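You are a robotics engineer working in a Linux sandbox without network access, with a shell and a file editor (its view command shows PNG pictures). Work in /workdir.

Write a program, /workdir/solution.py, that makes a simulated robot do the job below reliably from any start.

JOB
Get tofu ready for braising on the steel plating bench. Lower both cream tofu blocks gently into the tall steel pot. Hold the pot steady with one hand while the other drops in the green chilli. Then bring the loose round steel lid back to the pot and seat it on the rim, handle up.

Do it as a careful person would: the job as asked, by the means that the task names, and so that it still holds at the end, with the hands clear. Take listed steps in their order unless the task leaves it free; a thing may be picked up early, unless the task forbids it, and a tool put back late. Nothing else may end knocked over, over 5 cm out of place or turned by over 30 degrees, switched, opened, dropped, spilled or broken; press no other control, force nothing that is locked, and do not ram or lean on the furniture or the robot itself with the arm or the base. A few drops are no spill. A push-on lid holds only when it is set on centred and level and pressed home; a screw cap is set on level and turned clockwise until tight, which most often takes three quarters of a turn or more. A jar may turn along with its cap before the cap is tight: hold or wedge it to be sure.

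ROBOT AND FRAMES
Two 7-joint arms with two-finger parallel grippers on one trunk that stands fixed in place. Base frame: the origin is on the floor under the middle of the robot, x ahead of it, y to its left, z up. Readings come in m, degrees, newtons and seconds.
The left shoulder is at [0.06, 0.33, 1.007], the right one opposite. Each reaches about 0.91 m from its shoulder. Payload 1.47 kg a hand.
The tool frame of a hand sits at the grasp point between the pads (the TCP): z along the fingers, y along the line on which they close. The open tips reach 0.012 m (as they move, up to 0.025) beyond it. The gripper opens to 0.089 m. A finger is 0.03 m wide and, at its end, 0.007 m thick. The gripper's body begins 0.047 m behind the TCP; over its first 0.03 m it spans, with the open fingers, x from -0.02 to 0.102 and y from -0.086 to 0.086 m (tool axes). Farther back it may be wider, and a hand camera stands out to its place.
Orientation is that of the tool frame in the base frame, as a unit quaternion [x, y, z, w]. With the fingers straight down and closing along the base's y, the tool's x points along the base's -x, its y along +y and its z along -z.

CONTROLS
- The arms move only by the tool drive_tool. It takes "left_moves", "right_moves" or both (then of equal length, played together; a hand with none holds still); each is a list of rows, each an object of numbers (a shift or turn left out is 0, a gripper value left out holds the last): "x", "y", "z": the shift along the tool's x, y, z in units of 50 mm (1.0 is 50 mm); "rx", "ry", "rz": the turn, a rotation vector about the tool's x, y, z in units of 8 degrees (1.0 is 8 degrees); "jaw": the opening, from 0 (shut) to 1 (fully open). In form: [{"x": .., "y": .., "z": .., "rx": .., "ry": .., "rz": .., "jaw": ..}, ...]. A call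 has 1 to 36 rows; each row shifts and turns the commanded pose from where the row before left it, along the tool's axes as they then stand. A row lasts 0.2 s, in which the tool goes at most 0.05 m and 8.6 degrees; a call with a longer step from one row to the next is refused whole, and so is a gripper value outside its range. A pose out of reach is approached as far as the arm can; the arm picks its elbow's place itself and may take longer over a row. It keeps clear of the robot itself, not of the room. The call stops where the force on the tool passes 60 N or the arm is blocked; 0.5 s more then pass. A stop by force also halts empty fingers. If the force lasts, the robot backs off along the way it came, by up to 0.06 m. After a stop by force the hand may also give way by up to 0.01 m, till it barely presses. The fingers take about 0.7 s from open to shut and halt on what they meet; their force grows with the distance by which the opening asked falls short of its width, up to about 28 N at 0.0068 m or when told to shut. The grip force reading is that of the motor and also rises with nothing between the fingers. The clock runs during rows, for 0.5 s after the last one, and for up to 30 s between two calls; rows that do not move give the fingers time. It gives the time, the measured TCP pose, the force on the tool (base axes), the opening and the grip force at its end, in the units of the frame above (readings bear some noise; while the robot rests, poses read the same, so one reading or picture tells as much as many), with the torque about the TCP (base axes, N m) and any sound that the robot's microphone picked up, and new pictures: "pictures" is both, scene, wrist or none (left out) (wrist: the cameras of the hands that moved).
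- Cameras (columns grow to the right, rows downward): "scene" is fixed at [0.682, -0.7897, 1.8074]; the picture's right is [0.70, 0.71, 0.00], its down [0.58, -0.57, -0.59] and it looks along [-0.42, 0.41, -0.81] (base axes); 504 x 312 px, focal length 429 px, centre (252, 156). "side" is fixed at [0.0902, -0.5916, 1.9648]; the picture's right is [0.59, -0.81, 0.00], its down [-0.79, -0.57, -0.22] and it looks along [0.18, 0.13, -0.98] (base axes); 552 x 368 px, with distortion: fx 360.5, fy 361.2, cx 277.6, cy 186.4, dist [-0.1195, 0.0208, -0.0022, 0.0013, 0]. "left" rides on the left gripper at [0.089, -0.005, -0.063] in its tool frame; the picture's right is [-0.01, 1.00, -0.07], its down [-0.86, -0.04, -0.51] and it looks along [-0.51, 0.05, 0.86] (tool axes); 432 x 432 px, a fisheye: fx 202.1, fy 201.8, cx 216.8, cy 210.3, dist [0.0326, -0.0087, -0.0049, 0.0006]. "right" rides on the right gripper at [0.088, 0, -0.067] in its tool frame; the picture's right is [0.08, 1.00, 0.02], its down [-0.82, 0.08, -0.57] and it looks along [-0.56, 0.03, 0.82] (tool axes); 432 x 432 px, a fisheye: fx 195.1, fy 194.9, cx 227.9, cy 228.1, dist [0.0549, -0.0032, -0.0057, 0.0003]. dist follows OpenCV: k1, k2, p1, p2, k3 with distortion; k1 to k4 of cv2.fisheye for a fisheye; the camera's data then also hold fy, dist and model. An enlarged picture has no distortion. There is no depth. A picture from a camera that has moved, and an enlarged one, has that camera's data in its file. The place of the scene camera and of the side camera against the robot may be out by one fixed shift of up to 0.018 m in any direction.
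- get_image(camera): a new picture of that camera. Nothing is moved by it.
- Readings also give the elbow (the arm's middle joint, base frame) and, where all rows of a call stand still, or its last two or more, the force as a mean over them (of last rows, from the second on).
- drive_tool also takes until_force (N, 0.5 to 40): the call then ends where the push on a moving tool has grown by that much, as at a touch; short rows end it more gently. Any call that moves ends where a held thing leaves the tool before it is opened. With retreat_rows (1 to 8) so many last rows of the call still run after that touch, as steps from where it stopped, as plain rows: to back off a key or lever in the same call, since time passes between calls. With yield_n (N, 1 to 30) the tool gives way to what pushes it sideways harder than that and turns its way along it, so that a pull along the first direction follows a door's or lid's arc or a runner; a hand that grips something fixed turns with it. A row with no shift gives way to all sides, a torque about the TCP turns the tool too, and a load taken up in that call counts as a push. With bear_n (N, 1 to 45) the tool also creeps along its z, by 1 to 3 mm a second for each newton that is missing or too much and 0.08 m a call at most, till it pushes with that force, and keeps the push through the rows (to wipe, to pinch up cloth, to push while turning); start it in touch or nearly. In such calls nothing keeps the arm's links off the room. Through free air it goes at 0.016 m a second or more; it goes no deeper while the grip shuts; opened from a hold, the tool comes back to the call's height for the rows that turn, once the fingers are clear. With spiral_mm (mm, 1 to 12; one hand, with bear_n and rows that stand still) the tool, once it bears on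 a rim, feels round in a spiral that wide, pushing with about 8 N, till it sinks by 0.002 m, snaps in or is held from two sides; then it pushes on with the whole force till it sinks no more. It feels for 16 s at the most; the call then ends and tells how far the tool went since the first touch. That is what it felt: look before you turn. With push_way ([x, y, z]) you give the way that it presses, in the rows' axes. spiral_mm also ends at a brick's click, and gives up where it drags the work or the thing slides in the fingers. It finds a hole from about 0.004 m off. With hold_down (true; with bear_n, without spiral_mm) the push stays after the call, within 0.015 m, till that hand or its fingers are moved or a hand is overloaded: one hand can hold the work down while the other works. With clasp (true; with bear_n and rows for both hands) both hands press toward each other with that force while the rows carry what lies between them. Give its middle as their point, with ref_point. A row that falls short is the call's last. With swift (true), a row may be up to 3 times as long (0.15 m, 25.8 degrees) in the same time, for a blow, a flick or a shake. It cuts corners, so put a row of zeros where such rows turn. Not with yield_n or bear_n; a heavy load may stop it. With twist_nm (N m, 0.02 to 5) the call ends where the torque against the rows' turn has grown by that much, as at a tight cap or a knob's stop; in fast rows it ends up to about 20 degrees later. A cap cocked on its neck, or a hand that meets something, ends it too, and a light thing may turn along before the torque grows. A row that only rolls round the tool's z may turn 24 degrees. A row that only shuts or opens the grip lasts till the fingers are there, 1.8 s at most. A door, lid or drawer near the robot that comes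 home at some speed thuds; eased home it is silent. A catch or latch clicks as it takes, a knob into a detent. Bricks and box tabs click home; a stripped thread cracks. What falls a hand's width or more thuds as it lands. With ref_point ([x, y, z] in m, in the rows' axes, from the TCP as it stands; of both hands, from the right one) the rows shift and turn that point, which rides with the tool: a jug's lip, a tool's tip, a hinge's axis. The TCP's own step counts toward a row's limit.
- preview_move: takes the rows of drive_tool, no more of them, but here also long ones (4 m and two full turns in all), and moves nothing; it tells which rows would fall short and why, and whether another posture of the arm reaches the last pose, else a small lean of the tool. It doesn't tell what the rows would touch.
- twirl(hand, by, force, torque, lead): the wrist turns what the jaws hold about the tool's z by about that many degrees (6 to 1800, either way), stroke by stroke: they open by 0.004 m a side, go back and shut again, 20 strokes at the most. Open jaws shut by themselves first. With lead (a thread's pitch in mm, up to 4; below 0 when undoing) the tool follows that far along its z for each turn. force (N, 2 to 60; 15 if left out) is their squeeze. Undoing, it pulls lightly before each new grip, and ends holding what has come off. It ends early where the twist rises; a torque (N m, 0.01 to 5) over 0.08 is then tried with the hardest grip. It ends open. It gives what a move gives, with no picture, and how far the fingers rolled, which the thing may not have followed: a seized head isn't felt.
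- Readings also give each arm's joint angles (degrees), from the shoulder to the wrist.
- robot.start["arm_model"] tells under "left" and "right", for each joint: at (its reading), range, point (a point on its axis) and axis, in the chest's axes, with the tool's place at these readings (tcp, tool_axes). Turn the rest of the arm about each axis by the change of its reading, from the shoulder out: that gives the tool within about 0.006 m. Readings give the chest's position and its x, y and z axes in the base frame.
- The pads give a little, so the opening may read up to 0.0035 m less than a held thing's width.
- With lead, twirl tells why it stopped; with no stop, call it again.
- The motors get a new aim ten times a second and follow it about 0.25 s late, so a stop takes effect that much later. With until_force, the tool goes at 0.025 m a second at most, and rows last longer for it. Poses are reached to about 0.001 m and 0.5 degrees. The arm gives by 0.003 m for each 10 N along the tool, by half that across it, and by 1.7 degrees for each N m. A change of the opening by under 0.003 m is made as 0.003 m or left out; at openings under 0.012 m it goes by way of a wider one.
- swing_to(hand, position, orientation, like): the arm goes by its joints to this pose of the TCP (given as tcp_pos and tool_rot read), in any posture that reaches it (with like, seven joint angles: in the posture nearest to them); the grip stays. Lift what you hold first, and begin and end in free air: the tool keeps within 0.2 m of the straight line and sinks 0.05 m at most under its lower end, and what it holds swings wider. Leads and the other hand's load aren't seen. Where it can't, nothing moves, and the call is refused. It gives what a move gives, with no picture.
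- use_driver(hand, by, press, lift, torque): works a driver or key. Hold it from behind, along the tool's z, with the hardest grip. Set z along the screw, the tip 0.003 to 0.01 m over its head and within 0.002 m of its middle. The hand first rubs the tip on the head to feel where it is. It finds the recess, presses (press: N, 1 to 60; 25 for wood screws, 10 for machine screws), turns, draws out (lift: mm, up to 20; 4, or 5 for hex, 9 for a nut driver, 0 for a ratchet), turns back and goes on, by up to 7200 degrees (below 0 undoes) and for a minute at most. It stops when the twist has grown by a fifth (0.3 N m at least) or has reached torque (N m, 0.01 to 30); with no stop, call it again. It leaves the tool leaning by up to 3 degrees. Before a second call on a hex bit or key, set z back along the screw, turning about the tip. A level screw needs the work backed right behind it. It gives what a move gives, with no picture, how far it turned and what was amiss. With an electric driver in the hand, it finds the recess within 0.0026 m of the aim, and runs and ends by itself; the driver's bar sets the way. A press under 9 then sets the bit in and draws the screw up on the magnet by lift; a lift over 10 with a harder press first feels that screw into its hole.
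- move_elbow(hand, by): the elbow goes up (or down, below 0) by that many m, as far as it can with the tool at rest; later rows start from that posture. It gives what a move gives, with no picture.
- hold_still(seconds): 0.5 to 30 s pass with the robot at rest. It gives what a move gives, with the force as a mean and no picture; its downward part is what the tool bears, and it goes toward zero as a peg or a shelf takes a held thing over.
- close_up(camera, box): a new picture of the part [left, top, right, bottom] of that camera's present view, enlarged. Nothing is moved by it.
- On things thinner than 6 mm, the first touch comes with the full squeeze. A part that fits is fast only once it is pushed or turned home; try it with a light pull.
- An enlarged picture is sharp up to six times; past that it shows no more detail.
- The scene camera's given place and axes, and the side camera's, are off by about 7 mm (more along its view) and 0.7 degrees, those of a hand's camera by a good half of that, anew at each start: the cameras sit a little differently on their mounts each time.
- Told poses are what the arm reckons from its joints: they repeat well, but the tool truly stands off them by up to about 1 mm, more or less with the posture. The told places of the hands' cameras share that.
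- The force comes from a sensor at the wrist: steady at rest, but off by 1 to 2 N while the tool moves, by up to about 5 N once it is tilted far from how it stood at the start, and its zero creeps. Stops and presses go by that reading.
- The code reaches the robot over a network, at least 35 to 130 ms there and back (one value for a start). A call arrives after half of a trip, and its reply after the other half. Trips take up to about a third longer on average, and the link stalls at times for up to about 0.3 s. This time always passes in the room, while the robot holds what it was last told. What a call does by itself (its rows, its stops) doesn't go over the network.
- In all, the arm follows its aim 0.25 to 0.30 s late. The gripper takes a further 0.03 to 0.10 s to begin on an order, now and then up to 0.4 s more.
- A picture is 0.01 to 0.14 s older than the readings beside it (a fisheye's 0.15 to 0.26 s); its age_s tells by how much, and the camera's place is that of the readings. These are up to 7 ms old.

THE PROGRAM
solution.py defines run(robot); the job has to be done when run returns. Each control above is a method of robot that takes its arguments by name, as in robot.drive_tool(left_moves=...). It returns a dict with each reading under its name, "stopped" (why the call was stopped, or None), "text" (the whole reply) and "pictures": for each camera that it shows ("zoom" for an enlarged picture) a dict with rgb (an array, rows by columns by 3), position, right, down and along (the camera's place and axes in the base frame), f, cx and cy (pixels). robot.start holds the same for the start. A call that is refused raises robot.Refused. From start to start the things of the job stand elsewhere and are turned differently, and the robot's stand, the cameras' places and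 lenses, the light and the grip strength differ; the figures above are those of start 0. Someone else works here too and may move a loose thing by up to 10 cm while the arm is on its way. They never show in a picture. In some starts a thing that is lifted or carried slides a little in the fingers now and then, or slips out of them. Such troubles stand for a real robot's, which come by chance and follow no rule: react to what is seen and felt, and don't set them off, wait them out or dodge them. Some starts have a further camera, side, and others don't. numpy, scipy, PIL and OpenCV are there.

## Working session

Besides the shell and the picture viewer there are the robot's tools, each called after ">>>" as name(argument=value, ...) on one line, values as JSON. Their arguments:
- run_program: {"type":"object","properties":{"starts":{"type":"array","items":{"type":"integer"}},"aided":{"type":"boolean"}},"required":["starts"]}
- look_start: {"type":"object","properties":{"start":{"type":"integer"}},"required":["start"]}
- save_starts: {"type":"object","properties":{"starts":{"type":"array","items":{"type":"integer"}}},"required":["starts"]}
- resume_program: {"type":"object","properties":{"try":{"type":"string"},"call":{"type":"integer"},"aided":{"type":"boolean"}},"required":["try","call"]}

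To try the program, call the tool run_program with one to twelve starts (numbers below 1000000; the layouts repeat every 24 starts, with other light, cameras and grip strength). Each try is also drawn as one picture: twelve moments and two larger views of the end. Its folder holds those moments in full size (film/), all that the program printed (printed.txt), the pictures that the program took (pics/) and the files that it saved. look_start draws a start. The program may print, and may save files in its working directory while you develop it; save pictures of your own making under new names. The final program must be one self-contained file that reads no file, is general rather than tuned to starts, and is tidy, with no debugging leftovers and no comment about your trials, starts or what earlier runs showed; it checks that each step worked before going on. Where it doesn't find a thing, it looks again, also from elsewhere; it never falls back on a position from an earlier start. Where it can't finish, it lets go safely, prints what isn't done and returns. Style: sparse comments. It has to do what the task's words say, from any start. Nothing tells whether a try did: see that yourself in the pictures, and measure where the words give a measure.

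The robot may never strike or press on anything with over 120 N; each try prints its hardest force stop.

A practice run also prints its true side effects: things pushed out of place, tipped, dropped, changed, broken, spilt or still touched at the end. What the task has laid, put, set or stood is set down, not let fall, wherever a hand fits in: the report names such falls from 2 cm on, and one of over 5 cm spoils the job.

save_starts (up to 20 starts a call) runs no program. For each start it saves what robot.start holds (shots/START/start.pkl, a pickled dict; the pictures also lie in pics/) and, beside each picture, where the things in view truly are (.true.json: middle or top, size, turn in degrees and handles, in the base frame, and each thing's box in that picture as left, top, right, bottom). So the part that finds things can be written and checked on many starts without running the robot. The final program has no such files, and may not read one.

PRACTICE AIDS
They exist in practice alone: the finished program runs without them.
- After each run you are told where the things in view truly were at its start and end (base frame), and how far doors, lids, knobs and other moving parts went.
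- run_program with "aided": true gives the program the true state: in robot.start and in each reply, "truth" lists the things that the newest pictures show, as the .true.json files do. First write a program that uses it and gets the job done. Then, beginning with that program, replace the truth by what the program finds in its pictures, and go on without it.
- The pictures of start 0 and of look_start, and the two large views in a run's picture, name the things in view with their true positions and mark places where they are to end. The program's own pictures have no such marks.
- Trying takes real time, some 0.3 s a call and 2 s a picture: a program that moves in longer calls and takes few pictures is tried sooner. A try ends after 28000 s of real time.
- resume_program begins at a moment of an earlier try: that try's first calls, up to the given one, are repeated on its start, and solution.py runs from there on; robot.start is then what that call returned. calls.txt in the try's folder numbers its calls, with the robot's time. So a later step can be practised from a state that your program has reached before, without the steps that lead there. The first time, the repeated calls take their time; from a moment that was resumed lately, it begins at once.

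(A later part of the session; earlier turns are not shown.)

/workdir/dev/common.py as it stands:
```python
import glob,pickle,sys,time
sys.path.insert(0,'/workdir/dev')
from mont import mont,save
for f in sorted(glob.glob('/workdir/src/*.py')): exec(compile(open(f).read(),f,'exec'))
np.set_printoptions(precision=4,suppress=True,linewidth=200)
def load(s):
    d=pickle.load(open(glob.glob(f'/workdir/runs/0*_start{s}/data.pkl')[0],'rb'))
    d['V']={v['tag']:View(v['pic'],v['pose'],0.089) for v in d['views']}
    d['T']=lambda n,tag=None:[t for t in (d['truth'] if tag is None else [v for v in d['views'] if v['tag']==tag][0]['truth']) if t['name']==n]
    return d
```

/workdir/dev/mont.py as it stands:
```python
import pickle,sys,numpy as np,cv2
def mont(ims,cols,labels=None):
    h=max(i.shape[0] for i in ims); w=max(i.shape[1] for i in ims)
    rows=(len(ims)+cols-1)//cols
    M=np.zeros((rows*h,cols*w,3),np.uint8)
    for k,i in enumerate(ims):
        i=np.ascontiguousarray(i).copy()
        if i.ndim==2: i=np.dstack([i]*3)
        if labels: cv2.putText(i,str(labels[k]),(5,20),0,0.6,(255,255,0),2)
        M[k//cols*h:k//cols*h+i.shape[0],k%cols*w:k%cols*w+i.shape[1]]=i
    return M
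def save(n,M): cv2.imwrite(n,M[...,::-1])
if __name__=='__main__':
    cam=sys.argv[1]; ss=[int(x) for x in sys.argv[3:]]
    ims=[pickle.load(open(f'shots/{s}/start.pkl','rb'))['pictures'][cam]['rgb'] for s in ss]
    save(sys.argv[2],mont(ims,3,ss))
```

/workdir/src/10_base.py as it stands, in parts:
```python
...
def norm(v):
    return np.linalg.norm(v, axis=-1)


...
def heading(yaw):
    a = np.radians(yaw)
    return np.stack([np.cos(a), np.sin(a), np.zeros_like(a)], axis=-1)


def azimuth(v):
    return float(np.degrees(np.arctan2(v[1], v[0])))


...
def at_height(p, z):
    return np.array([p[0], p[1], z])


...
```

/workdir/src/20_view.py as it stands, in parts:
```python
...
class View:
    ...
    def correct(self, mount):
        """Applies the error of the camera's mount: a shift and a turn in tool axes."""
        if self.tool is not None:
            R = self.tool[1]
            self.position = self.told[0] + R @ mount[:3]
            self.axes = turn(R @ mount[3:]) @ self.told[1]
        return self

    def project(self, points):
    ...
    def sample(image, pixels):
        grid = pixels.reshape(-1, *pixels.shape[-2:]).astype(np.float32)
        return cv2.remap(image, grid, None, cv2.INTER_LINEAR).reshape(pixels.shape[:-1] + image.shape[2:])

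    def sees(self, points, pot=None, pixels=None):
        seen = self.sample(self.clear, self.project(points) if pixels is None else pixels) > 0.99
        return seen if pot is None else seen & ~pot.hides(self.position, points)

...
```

View /workdir/v/a.png

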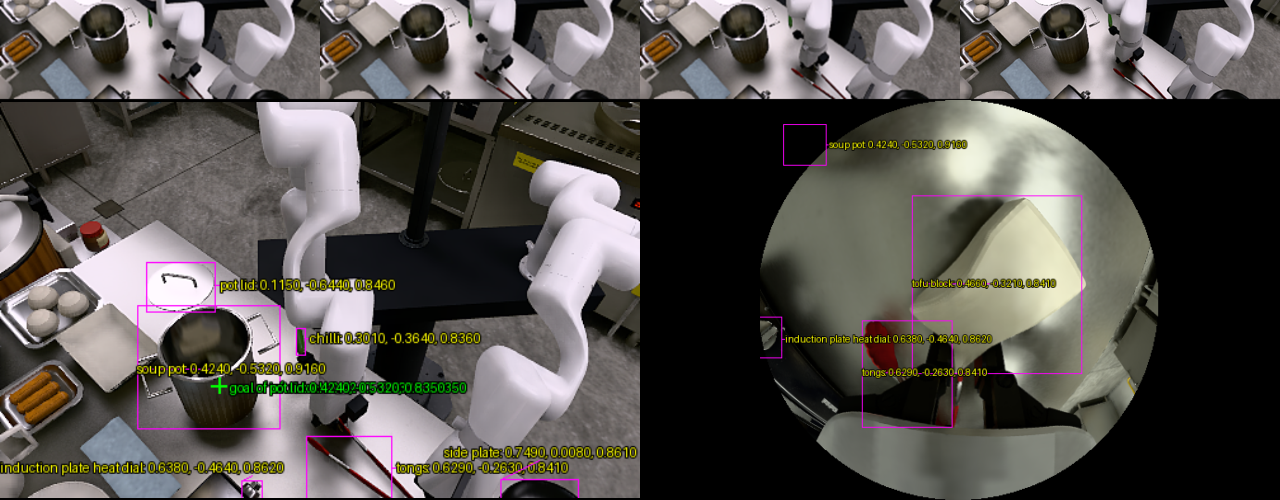

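```bash
cd /workdir
cd dev && cat > t_tongs2.py <<'E'
from common import *
ims=[]
for s in (122,127,140,126):
    d=load(s); V=d['V']; m=pickle.load(open(f'/workdir/cache/mount{s}.pkl','rb'))
    bench=d['T']('soup pot')[0]['foot_top_z'][0]
    t=max(d['T']('tofu block'),key=lambda t:t['centre'][0]); c=np.array(t['centre'])+[0.13,-0.02,0]
    vs=[v.correct(m) for k,v in V.items() if k[:4] in('tofu','chil') and 'zoom' not in k]
    def orth(c,yaw,res,hx,hy):
        A,B=np.meshgrid(np.arange(-hx,hx,res),-np.arange(-hy,hy,res)); P=at_height(c,bench+0.015)+A[...,None]*heading(yaw)+B[...,None]*heading(yaw+90)
        I=[v.sample(v.rgb,v.project(P)).astype(float) for v in vs]; W=[v.sees(P)[...,None]/norm(v.position-c)**6 for v in vs]
        return P,sum(i*w for i,w in zip(I,W))/np.maximum(sum(W),1e-9)
    P,I=orth(c,0,0.002,0.17,0.15); red=(I[...,0]>1.7*I[...,1])&(I[...,0]>50)
    red&=~ndimage.binary_dilation(ndimage.binary_opening(red,iterations=9),iterations=6)
    Q=P[red]; u=np.linalg.svd(Q-Q.mean(0),full_matrices=False)[2][0]; u*=np.sign(u[0])
    P,I=orth(Q.mean(0),azimuth(u),0.0004,0.16,0.06); I=I.astype('u1')
    I[::25,::5]=(0,200,255); I[::5,::25]=(0,200,255); I[::125]=(0,0,255); I[:,::125]=(0,0,255)
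    ims.append(I)
save('../v/a.png',mont(ims,2))
E
python3 t_tongs2.py
```

```text
(no output)
```

View /workdir/v/a.png

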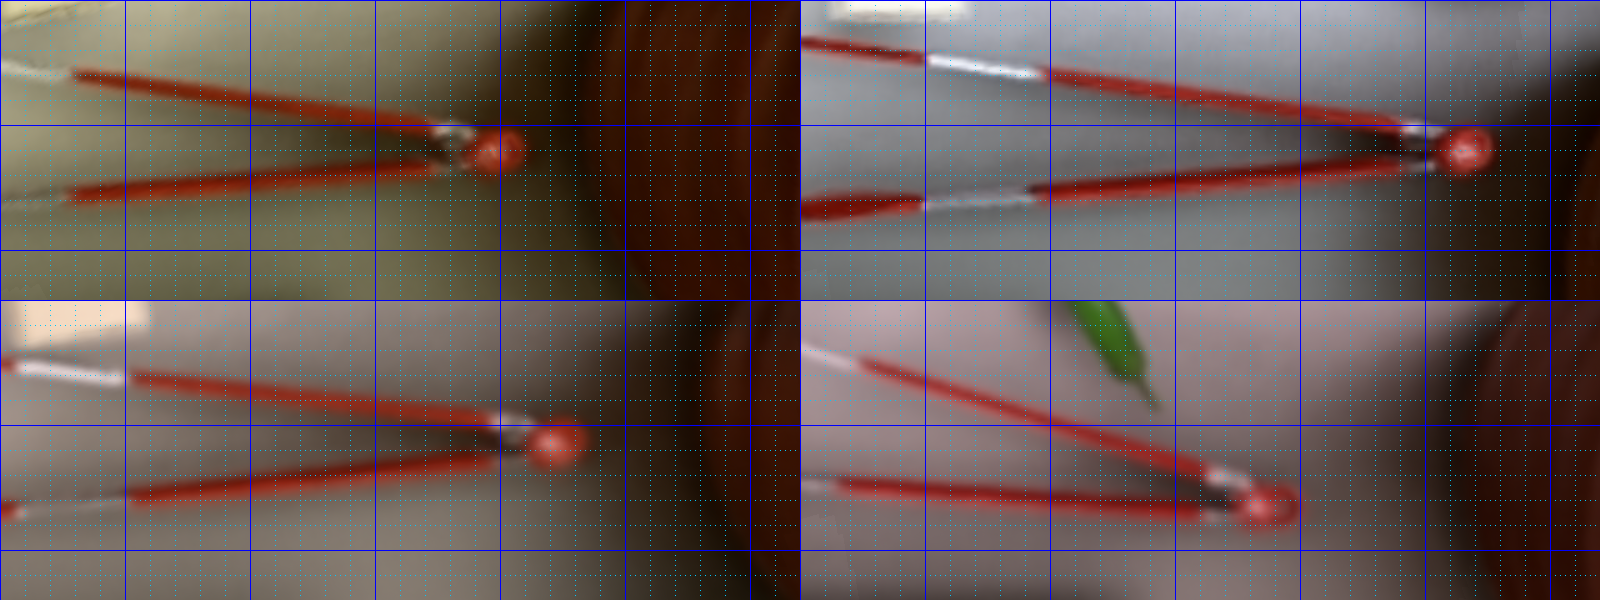

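```bash
cd /workdir && ls && ls src dev && cat src/10_base.py src/15_hand.py
```

```text
cache
dev
pics
runs
shots
solution.py
src
start0
v
dev:
build.sh
common.py
e1.py
e10.py
e11.py
e12.py
e2.py
e3.py
e4.py
e5.py
e6.py
e7.py
e8.py
e9.py
kin0.py
lib0.py
mont.py
outline.py
show.py
showd.py
strip.sh
summ.py
t_cal.py
t_kin.py
t_ortho.py
t_tongs.py
t_tongs2.py

src:
10_base.py
15_hand.py
20_view.py
"""Tofu into the pot, the chilli in while the pot is held, the lid on top.

The hand is too wide to reach the pot's floor with a block that lies flat, so each
block is first stood on its end and then taken by its thin sides.
"""
import itertools
from dataclasses import dataclass, replace

import cv2
import numpy as np
from scipy import ndimage, optimize
from scipy.spatial.transform import Rotation

UP = np.array([0.0, 0.0, 1.0])


class Trouble(Exception):
    """A step went wrong in a way that a fresh look and another try may mend."""


def norm(v):
    return np.linalg.norm(v, axis=-1)


def unit(v):
    return v / np.maximum(norm(v)[..., None], 1e-12)


def heading(yaw):
    a = np.radians(yaw)
    return np.stack([np.cos(a), np.sin(a), np.zeros_like(a)], axis=-1)


def azimuth(v):
    return float(np.degrees(np.arctan2(v[1], v[0])))


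def wrap(angle, period=360):
    return (angle + period / 2) % period - period / 2


def at_height(p, z):
    return np.array([p[0], p[1], z])


def turn(rotvec):
    return Rotation.from_rotvec(rotvec).as_matrix()


def rotvec(R):
    return Rotation.from_matrix(R).as_rotvec()


def pointing_down(yaw, tilt=0.0):
    """Tool axes with the camera's side toward yaw; a positive tilt lifts that side."""
    x = heading(yaw)
    return np.column_stack([x, np.cross(-UP, x), -UP]) @ turn([0, np.radians(tilt), 0])


# ---------------------------------------------------------------- the robot's shape

def tip_reach(gap):
    """How far the fingertips stand beyond the TCP at this opening."""
    return np.sqrt(0.055**2 - (gap / 2 - 0.009)**2) - 0.030


def hand_boxes(gap):
    """The hand as boxes in tool axes: pads, fingers, knuckles, body, then camera and fittings."""
    g, tip = gap / 2, tip_reach(gap)
    knuckle = 0.057 + 0.35 * gap
    boxes = []
    for side in (1, -1):
        for x, y, z in [(0.016, (g, g + 0.007), (tip - 0.042, tip)),
                        (0.010, (g, g + 0.015), (tip - 0.056, tip - 0.008)),
                        (0.014, (g, knuckle), (-0.090, tip - 0.050))]:
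            y = sorted(side * np.array(y))
            boxes.append(([-x, y[0], z[0]], [x, y[1], z[1]]))
    boxes += [([-0.034, -0.054, -0.160], [0.034, 0.054, -0.048]),
              ([0.072, -0.021, -0.108], [0.113, 0.021, -0.062]),
              ([0.034, -0.008, -0.142], [0.098, 0.008, -0.100]),
              ([-0.059, -0.022, -0.127], [-0.034, 0.022, -0.084]),
              ([-0.042, -0.057, -0.185], [0.042, 0.042, -0.160])]
    return np.array(boxes)
```

```bash
cd /workdir && cat src/20_view.py && cat dev/common.py dev/build.sh dev/mont.py
```

```text
# ---------------------------------------------------------------- pictures

def structure(image, blur):
    gx = cv2.Sobel(image, cv2.CV_32F, 1, 0, scale=1 / 8)
    gy = cv2.Sobel(image, cv2.CV_32F, 0, 1, scale=1 / 8)
    return cv2.GaussianBlur(np.dstack([(gx * gx).mean(2), (gx * gy).mean(2), (gy * gy).mean(2)]), (0, 0), blur)


class View:
    """One picture with its camera. For a hand camera, tool is the TCP's pose."""

    def __init__(self, picture, tool=None, gap=0.089):
        self.rgb = np.ascontiguousarray(picture["rgb"])
        self.model = picture.get("model", "pinhole")
        self.dist = np.array(picture.get("dist", np.zeros(5)), float)
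        self.f = np.array([picture["f"], picture.get("fy", picture["f"])], float)
        self.c = np.array([picture["cx"], picture["cy"]], float) - 0.5
        axes = np.column_stack([picture[k] for k in ("right", "down", "along")])
        self.told = np.array(picture["position"], float), turn(rotvec(axes))
        self.position, self.axes = self.told
        self.tool = tool
        self.clear = self._clear_part(gap)
        self.tone = np.sqrt(cv2.GaussianBlur(self.rgb.astype(np.float32), (0, 0), 0.6) / 255 + 0.01)
        self.tensor = structure(self.tone, 0.7)
        self.grain = 2 * np.percentile((self.tensor[..., 0] + self.tensor[..., 2])[self.clear > 0], 35) + 1e-5

    def correct(self, mount):
        """Applies the error of the camera's mount: a shift and a turn in tool axes."""
        if self.tool is not None:
            R = self.tool[1]
            self.position = self.told[0] + R @ mount[:3]
            self.axes = turn(R @ mount[3:]) @ self.told[1]
        return self

    def project(self, points):
        q = (points - self.position) @ self.axes
        r = np.maximum(np.hypot(q[..., 0], q[..., 1]), 1e-9)
        angle = np.arctan2(r, q[..., 2])
        if self.model == "fisheye":
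            t = np.minimum(angle, 1.45)
            k = self.dist
            xy = q[..., :2] * (t * (1 + t**2 * (k[0] + t**2 * (k[1] + t**2 * (k[2] + t**2 * k[3])))) / r)[..., None]
        else:
            xy = q[..., :2] * (np.tan(np.minimum(angle, 1.2)) / r)[..., None]
            k1, k2, p1, p2 = self.dist[:4]
            x, y = xy[..., 0], xy[..., 1]
            rr = x * x + y * y
            k = 1 + rr * (k1 + rr * k2)
            xy = np.stack([x * k + 2 * p1 * x * y + p2 * (rr + 2 * x * x),
                           y * k + 2 * p2 * x * y + p1 * (rr + 2 * y * y)], axis=-1)
        return xy * self.f + self.c

    def bearings(self, pixels):
        """Unit rays through pixels, in the camera's axes."""
        xy = ((np.asarray(pixels, float) - self.c) / self.f).reshape(-1, 1, 2)
        if self.model == "fisheye":
            xy = cv2.fisheye.undistortPoints(xy, np.eye(3), self.dist[:4])
        else:
            xy = cv2.undistortPoints(xy, np.eye(3), self.dist)
        return unit(np.c_[xy[:, 0], np.ones(len(xy))])

    @staticmethod
    def sample(image, pixels):
        grid = pixels.reshape(-1, *pixels.shape[-2:]).astype(np.float32)
        return cv2.remap(image, grid, None, cv2.INTER_LINEAR).reshape(pixels.shape[:-1] + image.shape[2:])

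    def sees(self, points, pot=None, pixels=None):
        seen = self.sample(self.clear, self.project(points) if pixels is None else pixels) > 0.99
        return seen if pot is None else seen & ~pot.hides(self.position, points)

    def edges(self, points, tangents, power=1.0, pot=None):
        """How well an edge in the picture runs along each tangent, and whether it is in view."""
        pixels = self.project(points)
        t = unit(self.project(points + 0.001 * tangents) - pixels)
        J = self.sample(self.tensor, pixels) / self.grain
        total = J[..., 0] + J[..., 2]
        along = J[..., 0] * t[..., 0]**2 + 2 * J[..., 1] * t[..., 0] * t[..., 1] + J[..., 2] * t[..., 1]**2
        seen = self.sees(points, pot, pixels)
        return seen * (total - 2 * along) / (total + 2)**power, seen

    def _clear_part(self, gap):
        """1 where the picture shows the room rather than the hand or the lens's border."""
        h, w = self.rgb.shape[:2]
        clear = np.zeros((h, w), np.float32)
        clear[2:-2, 2:-2] = 1
        if self.model == "fisheye":
            v, u = np.mgrid[:h, :w]
            clear[np.hypot(u - self.c[0], v - self.c[1]) > 0.46 * w] = 0
        if self.tool is not None:
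            p, R = self.tool
            for low, high in hand_boxes(gap)[:7]:
                grid = np.stack(np.meshgrid(*np.linspace(low - 0.005, high + 0.005, 5).T), -1).reshape(-1, 3)
                hull = cv2.convexHull(self.project(p + grid @ R.T).astype(np.int32))
                cv2.fillConvexPoly(clear, hull, 0)
        return clear


def calibrate(views):
    """The error of a hand camera's mount, from features that several views share."""
    sift = cv2.SIFT_create(contrastThreshold=0.012)
    found = []
    for view in views:
        grey = cv2.cvtColor(view.rgb, cv2.COLOR_RGB2GRAY)
        keys, marks = sift.detectAndCompute(grey, (view.clear * 255).astype(np.uint8))
        if len(keys) > 10:
            pixels = np.array([k.pt for k in keys]) - 0.25
            found.append((view, view.bearings(pixels) @ view.told[1].T @ view.tool[1], marks))
    pairs = []
    for (a, rays_a, marks_a), (b, rays_b, marks_b) in itertools.combinations(found, 2):
        matches = cv2.BFMatcher().knnMatch(marks_a, marks_b, k=2)
        good = [(m.queryIdx, m.trainIdx) for m, n in matches if m.distance < 0.78 * n.distance]
        if good and norm(a.told[0] - b.told[0]) > 0.05:
            i, j = np.array(good).T
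            pairs.append((a, b, rays_a[i], rays_b[j]))

    def misses(mount):
        Q = turn(mount[3:])
        out = []
        for a, b, rays_a, rays_b in pairs:
            u, v = rays_a @ (a.tool[1] @ Q).T, rays_b @ (b.tool[1] @ Q).T
            base = unit(b.told[0] - a.told[0] + (b.tool[1] - a.tool[1]) @ mount[:3])
            across = np.cross(u, base)
            out.append((across * v).sum(1) / np.hypot(norm(across), norm(np.cross(v, base))))
        return np.concatenate(out)

    mount = np.zeros(6)
    if not pairs:
        return mount, 0
    prior = np.array([0.004] * 3 + [0.008] * 3)
    for scale in (0.012, 0.005, 0.002):
        keep = np.abs(misses(mount)) < 4 * scale
        mount = optimize.least_squares(lambda m: np.r_[misses(m)[keep] / scale, m / prior], mount,
                                       loss="cauchy", x_scale=prior).x
    return mount, int(keep.sum())

import glob,pickle,sys,time
sys.path.insert(0,'/workdir/dev')
from mont import mont,save
for f in sorted(glob.glob('/workdir/src/*.py')): exec(compile(open(f).read(),f,'exec'))
np.set_printoptions(precision=4,suppress=True,linewidth=200)
def load(s):
    d=pickle.load(open(glob.glob(f'/workdir/runs/0*_start{s}/data.pkl')[0],'rb'))
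    d['V']={v['tag']:View(v['pic'],v['pose'],0.089) for v in d['views']}
    d['T']=lambda n,tag=None:[t for t in (d['truth'] if tag is None else [v for v in d['views'] if v['tag']==tag][0]['truth']) if t['name']==n]
    return d
cd /workdir; cat src/*.py > solution.py
import pickle,sys,numpy as np,cv2
def mont(ims,cols,labels=None):
    h=max(i.shape[0] for i in ims); w=max(i.shape[1] for i in ims)
    rows=(len(ims)+cols-1)//cols
    M=np.zeros((rows*h,cols*w,3),np.uint8)
    for k,i in enumerate(ims):
        i=np.ascontiguousarray(i).copy()
        if i.ndim==2: i=np.dstack([i]*3)
        if labels: cv2.putText(i,str(labels[k]),(5,20),0,0.6,(255,255,0),2)
        M[k//cols*h:k//cols*h+i.shape[0],k%cols*w:k%cols*w+i.shape[1]]=i
    return M
def save(n,M): cv2.imwrite(n,M[...,::-1])
if __name__=='__main__':
    cam=sys.argv[1]; ss=[int(x) for x in sys.argv[3:]]
    ims=[pickle.load(open(f'shots/{s}/start.pkl','rb'))['pictures'][cam]['rgb'] for s in ss]
    save(sys.argv[2],mont(ims,3,ss))
```

```bash
cd /workdir && cat dev/lib0.py dev/kin0.py
```

```text
import numpy as np, cv2, pickle
from scipy.spatial.transform import Rotation as Rot, Slerp

def down(yaw, tilt=0.0):
    """Tool x points along azimuth yaw; tilt>0 lifts the camera side."""
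    c, s = np.cos(np.radians(yaw)), np.sin(np.radians(yaw))
    x = np.array([c, s, 0.]); z = np.array([0, 0, -1.])
    R = np.column_stack([x, np.cross(z, x), z])
    return R @ Rot.from_euler('y', tilt, degrees=True).as_matrix()

class B:
    def __init__(s, robot):
        s.r = robot; s.last = robot.start; s.n = 0
    def pose(s, h):
        return np.array(s.last[h+'_tcp_pos']), Rot.from_quat(s.last[h+'_tool_rot']).as_matrix()
    def rows(s, h, p, R, step=0.045, ang=8.0):
        p0, R0 = s.pose(h)
        R = R0 if R is None else R
        w = Rot.from_matrix(R0.T @ R).as_rotvec()
        n = max(1, int(np.ceil(np.linalg.norm(p-p0)/step)), int(np.ceil(np.degrees(np.linalg.norm(w))/ang)))
        out = []
        for i in range(n):
            Ri = R0 @ Rot.from_rotvec(w*i/n).as_matrix()
            d = Ri.T @ (p-p0)/n/0.05; t = np.degrees(w)/n/8
            out.append(dict(zip(('x','y','z','rx','ry','rz'), map(float, [*d, *t]))))
        return out
    def drive(s, h, rows, **k):
        while rows:
            s.last = s.r.drive_tool(**{h+'_moves': rows[:36]}, **k); rows = rows[36:]
            if s.last['stopped']: print('  STOPPED', s.last['stopped']); break
        return s.last
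    def move(s, h, p, R=None, jaw=None, step=0.045, **k):
        p = np.array(p, float)
        rows = s.rows(h, p, R, step)
        if jaw is not None: rows[0]['jaw'] = jaw
        s.drive(h, rows, **k)
        q, Q = s.pose(h)
        print('move', h, np.round(p,4), 'err', np.round((q-p)*1000,1), 'ang', 0 if R is None else round(np.degrees(Rot.from_matrix(R.T@Q).magnitude()),2), 'F', s.last[h+'_ft_force'], 'gap', s.last[h+'_finger_gap'], s.last[h+'_finger_force'], 'q', [int(x) for x in s.last[h+'_joint angles']])
        return s.last
    def jaw(s, h, gap, **k):
        s.drive(h, [{'jaw': float(np.clip(gap/0.089, 0, 1))}], **k)
        print('jaw', round(gap,4), 'gap', s.last[h+'_finger_gap'], 'force', s.last[h+'_finger_force'], 'F', s.last[h+'_ft_force'])
    def swing(s, h, p, R):
        q, e = Chain(s.r.start, h).natural(np.array(p), R)
        s.last = s.r.swing_to(hand=h, position=list(map(float,p)), orientation=list(map(float,Rot.from_matrix(R).as_quat())), like=list(map(float,np.degrees(q))))
        print('swing', np.degrees(q).round(0), round(e,4), s.last[h+'_joint angles'], s.last['clock'])
    def tofu(s):
        print('TOFU', [(t['centre'], t.get('top_z')) for t in s.truth('tofu block')])
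    def truth(s, name):
        return [t for t in s.last['truth'] if t['name'] == name]
def turn(axis, angle):
    x, y, z = axis
    K = np.array([[0, -z, y], [z, 0, -x], [-y, x, 0]])
    return np.eye(3) + np.sin(angle) * K + (1 - np.cos(angle)) * (K @ K)

class Chain:
    def __init__(s, start, hand):
        m = start['arm_model'][hand]; c = np.array(start['chest position'])
        s.at = np.radians(m['at']); s.lo, s.hi = np.radians(m['range']).T
        s.point = np.array(m['point']) + c; s.axis = np.array(m['axis']); s.axis /= np.linalg.norm(s.axis, axis=1)[:, None]
        s.tcp = np.array(m['tcp']) + c; s.R = Rot.from_matrix(np.array(m['tool_axes']).T).as_matrix()
    def fk(s, q):
        R, t = np.eye(3), np.zeros(3); P, A = [], []
        for p, a, d in zip(s.point, s.axis, q - s.at):
            P.append(R @ p + t); A.append(R @ a)
            Q = turn(a, d); t = t + R @ (p - Q @ p); R = R @ Q
        return R @ s.tcp + t, R @ s.R, np.array(P), np.array(A)
    def ik(s, p, R, q, bias=0.3, n=60):
        q = q.copy()
        for i in range(n):
            t, Q, P, A = s.fk(q)
            e = np.r_[p - t, 0.25 * Rot.from_matrix(R @ Q.T).as_rotvec()]
            J = np.vstack([np.cross(A, t - P).T, 0.25 * A.T])
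            Ji = J.T @ np.linalg.inv(J @ J.T + 1e-4 * np.eye(6))
            pull = np.zeros(7); pull[2] = -q[2] * bias * (i < n - 15)
            dq = Ji @ e + (np.eye(7) - Ji @ J) @ pull
            q = np.clip(q + dq * min(1, 0.4 / max(np.abs(dq).max(), 1e-9)), s.lo + 0.05, s.hi - 0.05)
        return q, np.linalg.norm(e)
    def natural(s, p, R):
        best = None
        d = p - s.point[0]; az = np.arctan2(d[1], d[0]) * s.axis[0][2]
        for j7 in (-2.2, 0, 2.2):
            q, e = s.ik(p, R, np.array([az, 0, 0, 1.6, 0, 1.5, j7]))
            c = e * 1000 + abs(q[2]) + 0.3 * abs(q[6]) + 0.3 * abs(q[4])
            if best is None or c < best[0]: best = (c, q, e)
        return best[1:]
```

```bash
cd /workdir && cat dev/e5.py dev/t_ortho.py dev/t_tongs.py dev/showd.py dev/show.py dev/strip.sh; cat dev/t_cal.py
```

```text
import sys
def run(robot):
    sys.stdout = open("log.txt","w")
    b = B(robot); T = robot.start['truth']
    pot = b.truth('soup pot')[0]; pc = np.array(pot['centre']); bench = pot['foot_top_z'][0]
    h = 'left' if pc[1] > 0 else 'right'; far = 'right' if h == 'left' else 'left'; sg = 1 if h == 'left' else -1
    S = np.array([0.06, 0.33*sg, 1.007]); ch = Chain(robot.start, h)
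    data = dict(start=robot.start, hand=h, views=[], truth=T)
    b.swing(far, [0.33, -0.33*sg, 1.25], down(-10*sg))
    cmd = [None]
    def snap(tag, zoom=None):
        b.last = robot.hold_still(seconds=0.5)
        r = robot.get_image(camera=h)
        data['views'].append(dict(tag=tag, pic=r['pictures'][h], pose=b.pose(h), truth=r.get('truth'), gap=b.last[h+'_finger_gap']))
        if zoom:
            r = robot.close_up(camera=h, box=zoom)
            data['views'].append(dict(tag=tag+'_zoom', pic=r['pictures']['zoom'], pose=b.pose(h), truth=r.get('truth')))
    def look(tag, cam, yaw, tilt, zoom=None):
        R = down(yaw, tilt); p = np.array(cam) - R @ [0.088, 0, -0.065]
        q, e = ch.natural(p, R)
        if e > 1e-3: print('unreachable', tag); return
        try: b.swing(h, p, R)
        except robot.Refused as x: print('refused', tag, x); return
        snap(tag, zoom)
    az = np.degrees(np.arctan2(*(pc-S)[1::-1]))
    mid = S + (pc-S)*np.array([1,1,0]); 
    for k,(dy, tilt, z) in enumerate([(0, 25, 0.47), (70, 5, 0.45), (140, 30, 0.45), (-70, 5, 0.45), (-140, 30, 0.45)]):
        u = down(az+dy)[:,0]
        look('survey%d'%k, [pc[0]+0.11*u[0], pc[1]+0.11*u[1], bench+z], az+dy, tilt)
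    def azim(c): return np.degrees(np.arctan2(*(np.array(c)-S)[1::-1]))
    for k,t in enumerate(b.__class__(robot).truth('tofu block')+[x for x in T if x['name'] in ('chilli','pot lid')]):
        c = np.array(t['centre']); a = azim(c)
        for j,(dy,tilt) in enumerate([(50,20),(-50,20)]):
            u = down(a+dy)[:,0]
            look('%s%d_%d'%(t['name'].split()[-1] if 'lid' in t['name'] else t['name'].split()[0],k,j), [c[0]+0.05*u[0], c[1]+0.05*u[1], bench+0.33], a+dy, tilt, zoom=[126,120,306,300] if j==0 else None)
    pickle.dump(data, open('data.pkl','wb'))
from common import *
# measure handle geometry: average rectified pictures in the object's frame
def rect(v,c,yaw,z,half,res=0.0008):
    a=np.arange(-half,half,res); A,B=np.meshgrid(a,a)
    P=at_height(c,z)+A[...,None]*heading(yaw)+B[...,None]*heading(yaw+90)
    px=v.project(P); im=v.sample(v.rgb,px); e=v.sample(np.sqrt((v.tensor[...,0]+v.tensor[...,2])/v.grain),px); return im,np.minimum(e,12),v.sees(P)
acc={}
for s in range(120,144):
    d=load(s); V=d['V']
    m,n=calibrate(list(V.values()))
    pickle.dump(m,open(f'/tmp/mount{s}.pkl','wb'))
    for k,v in V.items():
        v.correct(m)
        for name,dz,half in (('soup pot',0.145,0.14),('soup pot',0.18,0.14),('pot lid',0.035,0.14),('pot lid',0.003,0.14)):
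            T=d['T'](name,k)
            if not T or ('pot' in name[-3:])!=('survey' in k) or (name=='pot lid' and 'lid' not in k): continue
            t=T[0]; im,e,ok=rect(v,t['centre'],t['yaw'],t['foot_top_z'][0]+dz,half)
            a=acc.setdefault((name,dz),[0,0]); a[0]=a[0]+e*ok; a[1]=a[1]+ok
ims=[]
for k,(a,n) in acc.items():
    im=a/np.maximum(n,1); im=(255*im/im.max()).astype('u1'); im=np.dstack([im]*3)
    for g in np.arange(-0.12,0.121,0.02):
        i=int((g+0.14)/0.0008); im[i,::4]=(0,200,255); im[::4,i]=(0,200,255)
    ims.append(im)
    if 'pot' in k[0][-3:] and k[1]==0.18 or k[1]==0.003:
        x=np.arange(-0.14,0.14,0.0008); r=np.hypot(*np.meshgrid(x,x)); e=a/np.maximum(n,1)
        print(k,[(round(q*1000),round(float(e[abs(r-q)<0.0005].mean()),1)) for q in np.arange(0.068,0.088,0.001)])
save('../v/a.png',mont(ims,4,list(acc)))
from common import *
ims=[];L=[]
for s in range(120,144):
    d=load(s); V=d['V']; m=pickle.load(open(f'/tmp/mount{s}.pkl','rb'))
    pot=np.array(d['T']('soup pot')[0]['centre'])
    T=d['T']('tofu block'); k=int(np.argmax([norm(np.array(t['centre'])-pot) for t in T])); t=T[k]
    v=V.get(f'tofu{k}_0_zoom') or V[f'tofu{1-k}_0']; v.correct(m)
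    c=np.array(t['corners']); a=c[1]-c[0]; e=c[2]-c[1]
    if norm(a)<norm(e): a=e
    yaw=azimuth(a); ctr=np.array(t['centre'])
    if heading(yaw)@ctr<0: yaw+=180
    g=np.arange(-0.11,0.11,0.0008); A,B=np.meshgrid(g,-g)
    P=ctr+A[...,None]*heading(yaw)+B[...,None]*heading(yaw+90)
    im=v.sample(v.rgb,v.project(P)).copy()
    cv2.rectangle(im,(int(0.076/.0008),int(0.086/.0008)),(int(0.144/.0008),int(0.134/.0008)),(0,0,255),1)
    ims.append(im);L.append(s-120)
save('../v/a.png',mont(ims,6,L))
import sys,pickle,cv2
sys.path.insert(0,'dev')
from mont import mont,save
d=pickle.load(open(sys.argv[1]+'/data.pkl','rb'))
V=[v for v in d['views'] if any(k in v['tag'] for k in sys.argv[2:])]
save('v/a.png',mont([v['pic']['rgb'] for v in V],4,[v['tag'] for v in V]))
for v in V[-1:]: print({k:x for k,x in v['pic'].items() if k!='rgb'})
import sys,cv2,numpy as np
sys.path.insert(0,'dev')
from mont import mont,save
out=sys.argv[1]; cols=int(sys.argv[2]); size=int(sys.argv[3])
ims=[]
for f in sys.argv[4:]:
    i=cv2.imread(f)[...,::-1]; k=size/max(i.shape[:2]); ims.append(cv2.resize(i,None,fx=k,fy=k,interpolation=cv2.INTER_AREA if k<1 else cv2.INTER_CUBIC))
save(out,mont(ims,cols,[f.split('/')[-1][:-4] for f in sys.argv[4:]]))
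cd /workdir; python3 -c "
import cv2,numpy as np,glob
cv2.imwrite('v/a.png',np.vstack([cv2.imread(f) for f in sorted(glob.glob('runs/$1_*/strip.png'))]))"
for f in runs/$1_*; do echo == $f; sed 's/move right//; s/err.* F/F/; s/ q .*//; s/; the commanded.*//' $f/log.txt | tail -n +${2:-5}; done
from common import *
for s in range(120,144,2):
    d=load(s); V=d['V']; t=time.time()
    A=[v for k,v in V.items() if 'survey' in k]; B=[v for k,v in V.items() if 'survey' not in k and 'zoom' not in k]
    out=[calibrate(x) for x in (A,B,A+B)]
    k=np.array([1000]*3+[57.3]*3)
    print(s,' | '.join('%s %d'%((m*k).round(1),n) for m,n in out), round(time.time()-t,1))
ims=[]
for k in ('survey0','tofu0_0_zoom'):
    v=V[k]; im=v.rgb.copy(); im[v.clear<1,0]=200; ims.append(im)
save('../v/a.png',mont(ims,2))
print({k:x for k,x in d['views'][6]['pic'].items() if k!='rgb'}); print({k:x for k,x in d['views'][5]['pic'].items() if k!='rgb'})
```

View /workdir/start0/pics/000_scene.png

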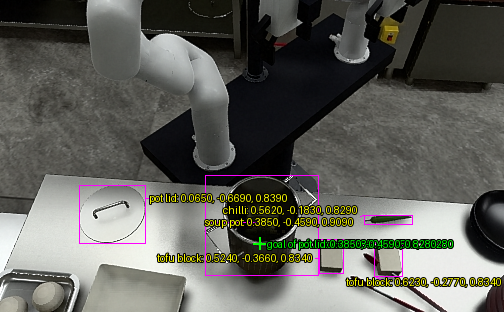

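```bash
cd /workdir && python3 dev/showd.py runs/009_start120 survey tofu chilli lid 2>&1 | tail -1 ; ls runs | head -50
```

```text
{'position': array([ 0.0328, -0.7019,  1.1451]), 'right': array([-0.6143,  0.7882, -0.0365]), 'down': array([0.776 , 0.6118, 0.1534]), 'along': array([ 0.1433,  0.0659, -0.9875]), 'f': 183.3, 'cx': 215.2, 'cy': 225.3, 'fy': 183.1, 'dist': array([ 0.0627, -0.005 , -0.0031,  0.0018]), 'model': 'fisheye', 'age_s': 0.232}
003_start0
004_start0
005_start0
007_start0
008_start0
009_start120
009_start121
009_start131
010_start122
010_start123
010_start124
010_start125
010_start126
010_start127
010_start128
010_start129
010_start130
010_start132
010_start133
011_start134
011_start135
011_start136
011_start137
011_start138
011_start139
011_start140
011_start141
011_start142
011_start143
012_start0
012_start1
012_start12
012_start14
012_start19
012_start4
012_start5
013_start1
013_start17
013_start4
014_start1
014_start12
014_start17
014_start19
015_start1
015_start17
015_start19
016_start17
017_start1
017_start17
017_start19
```

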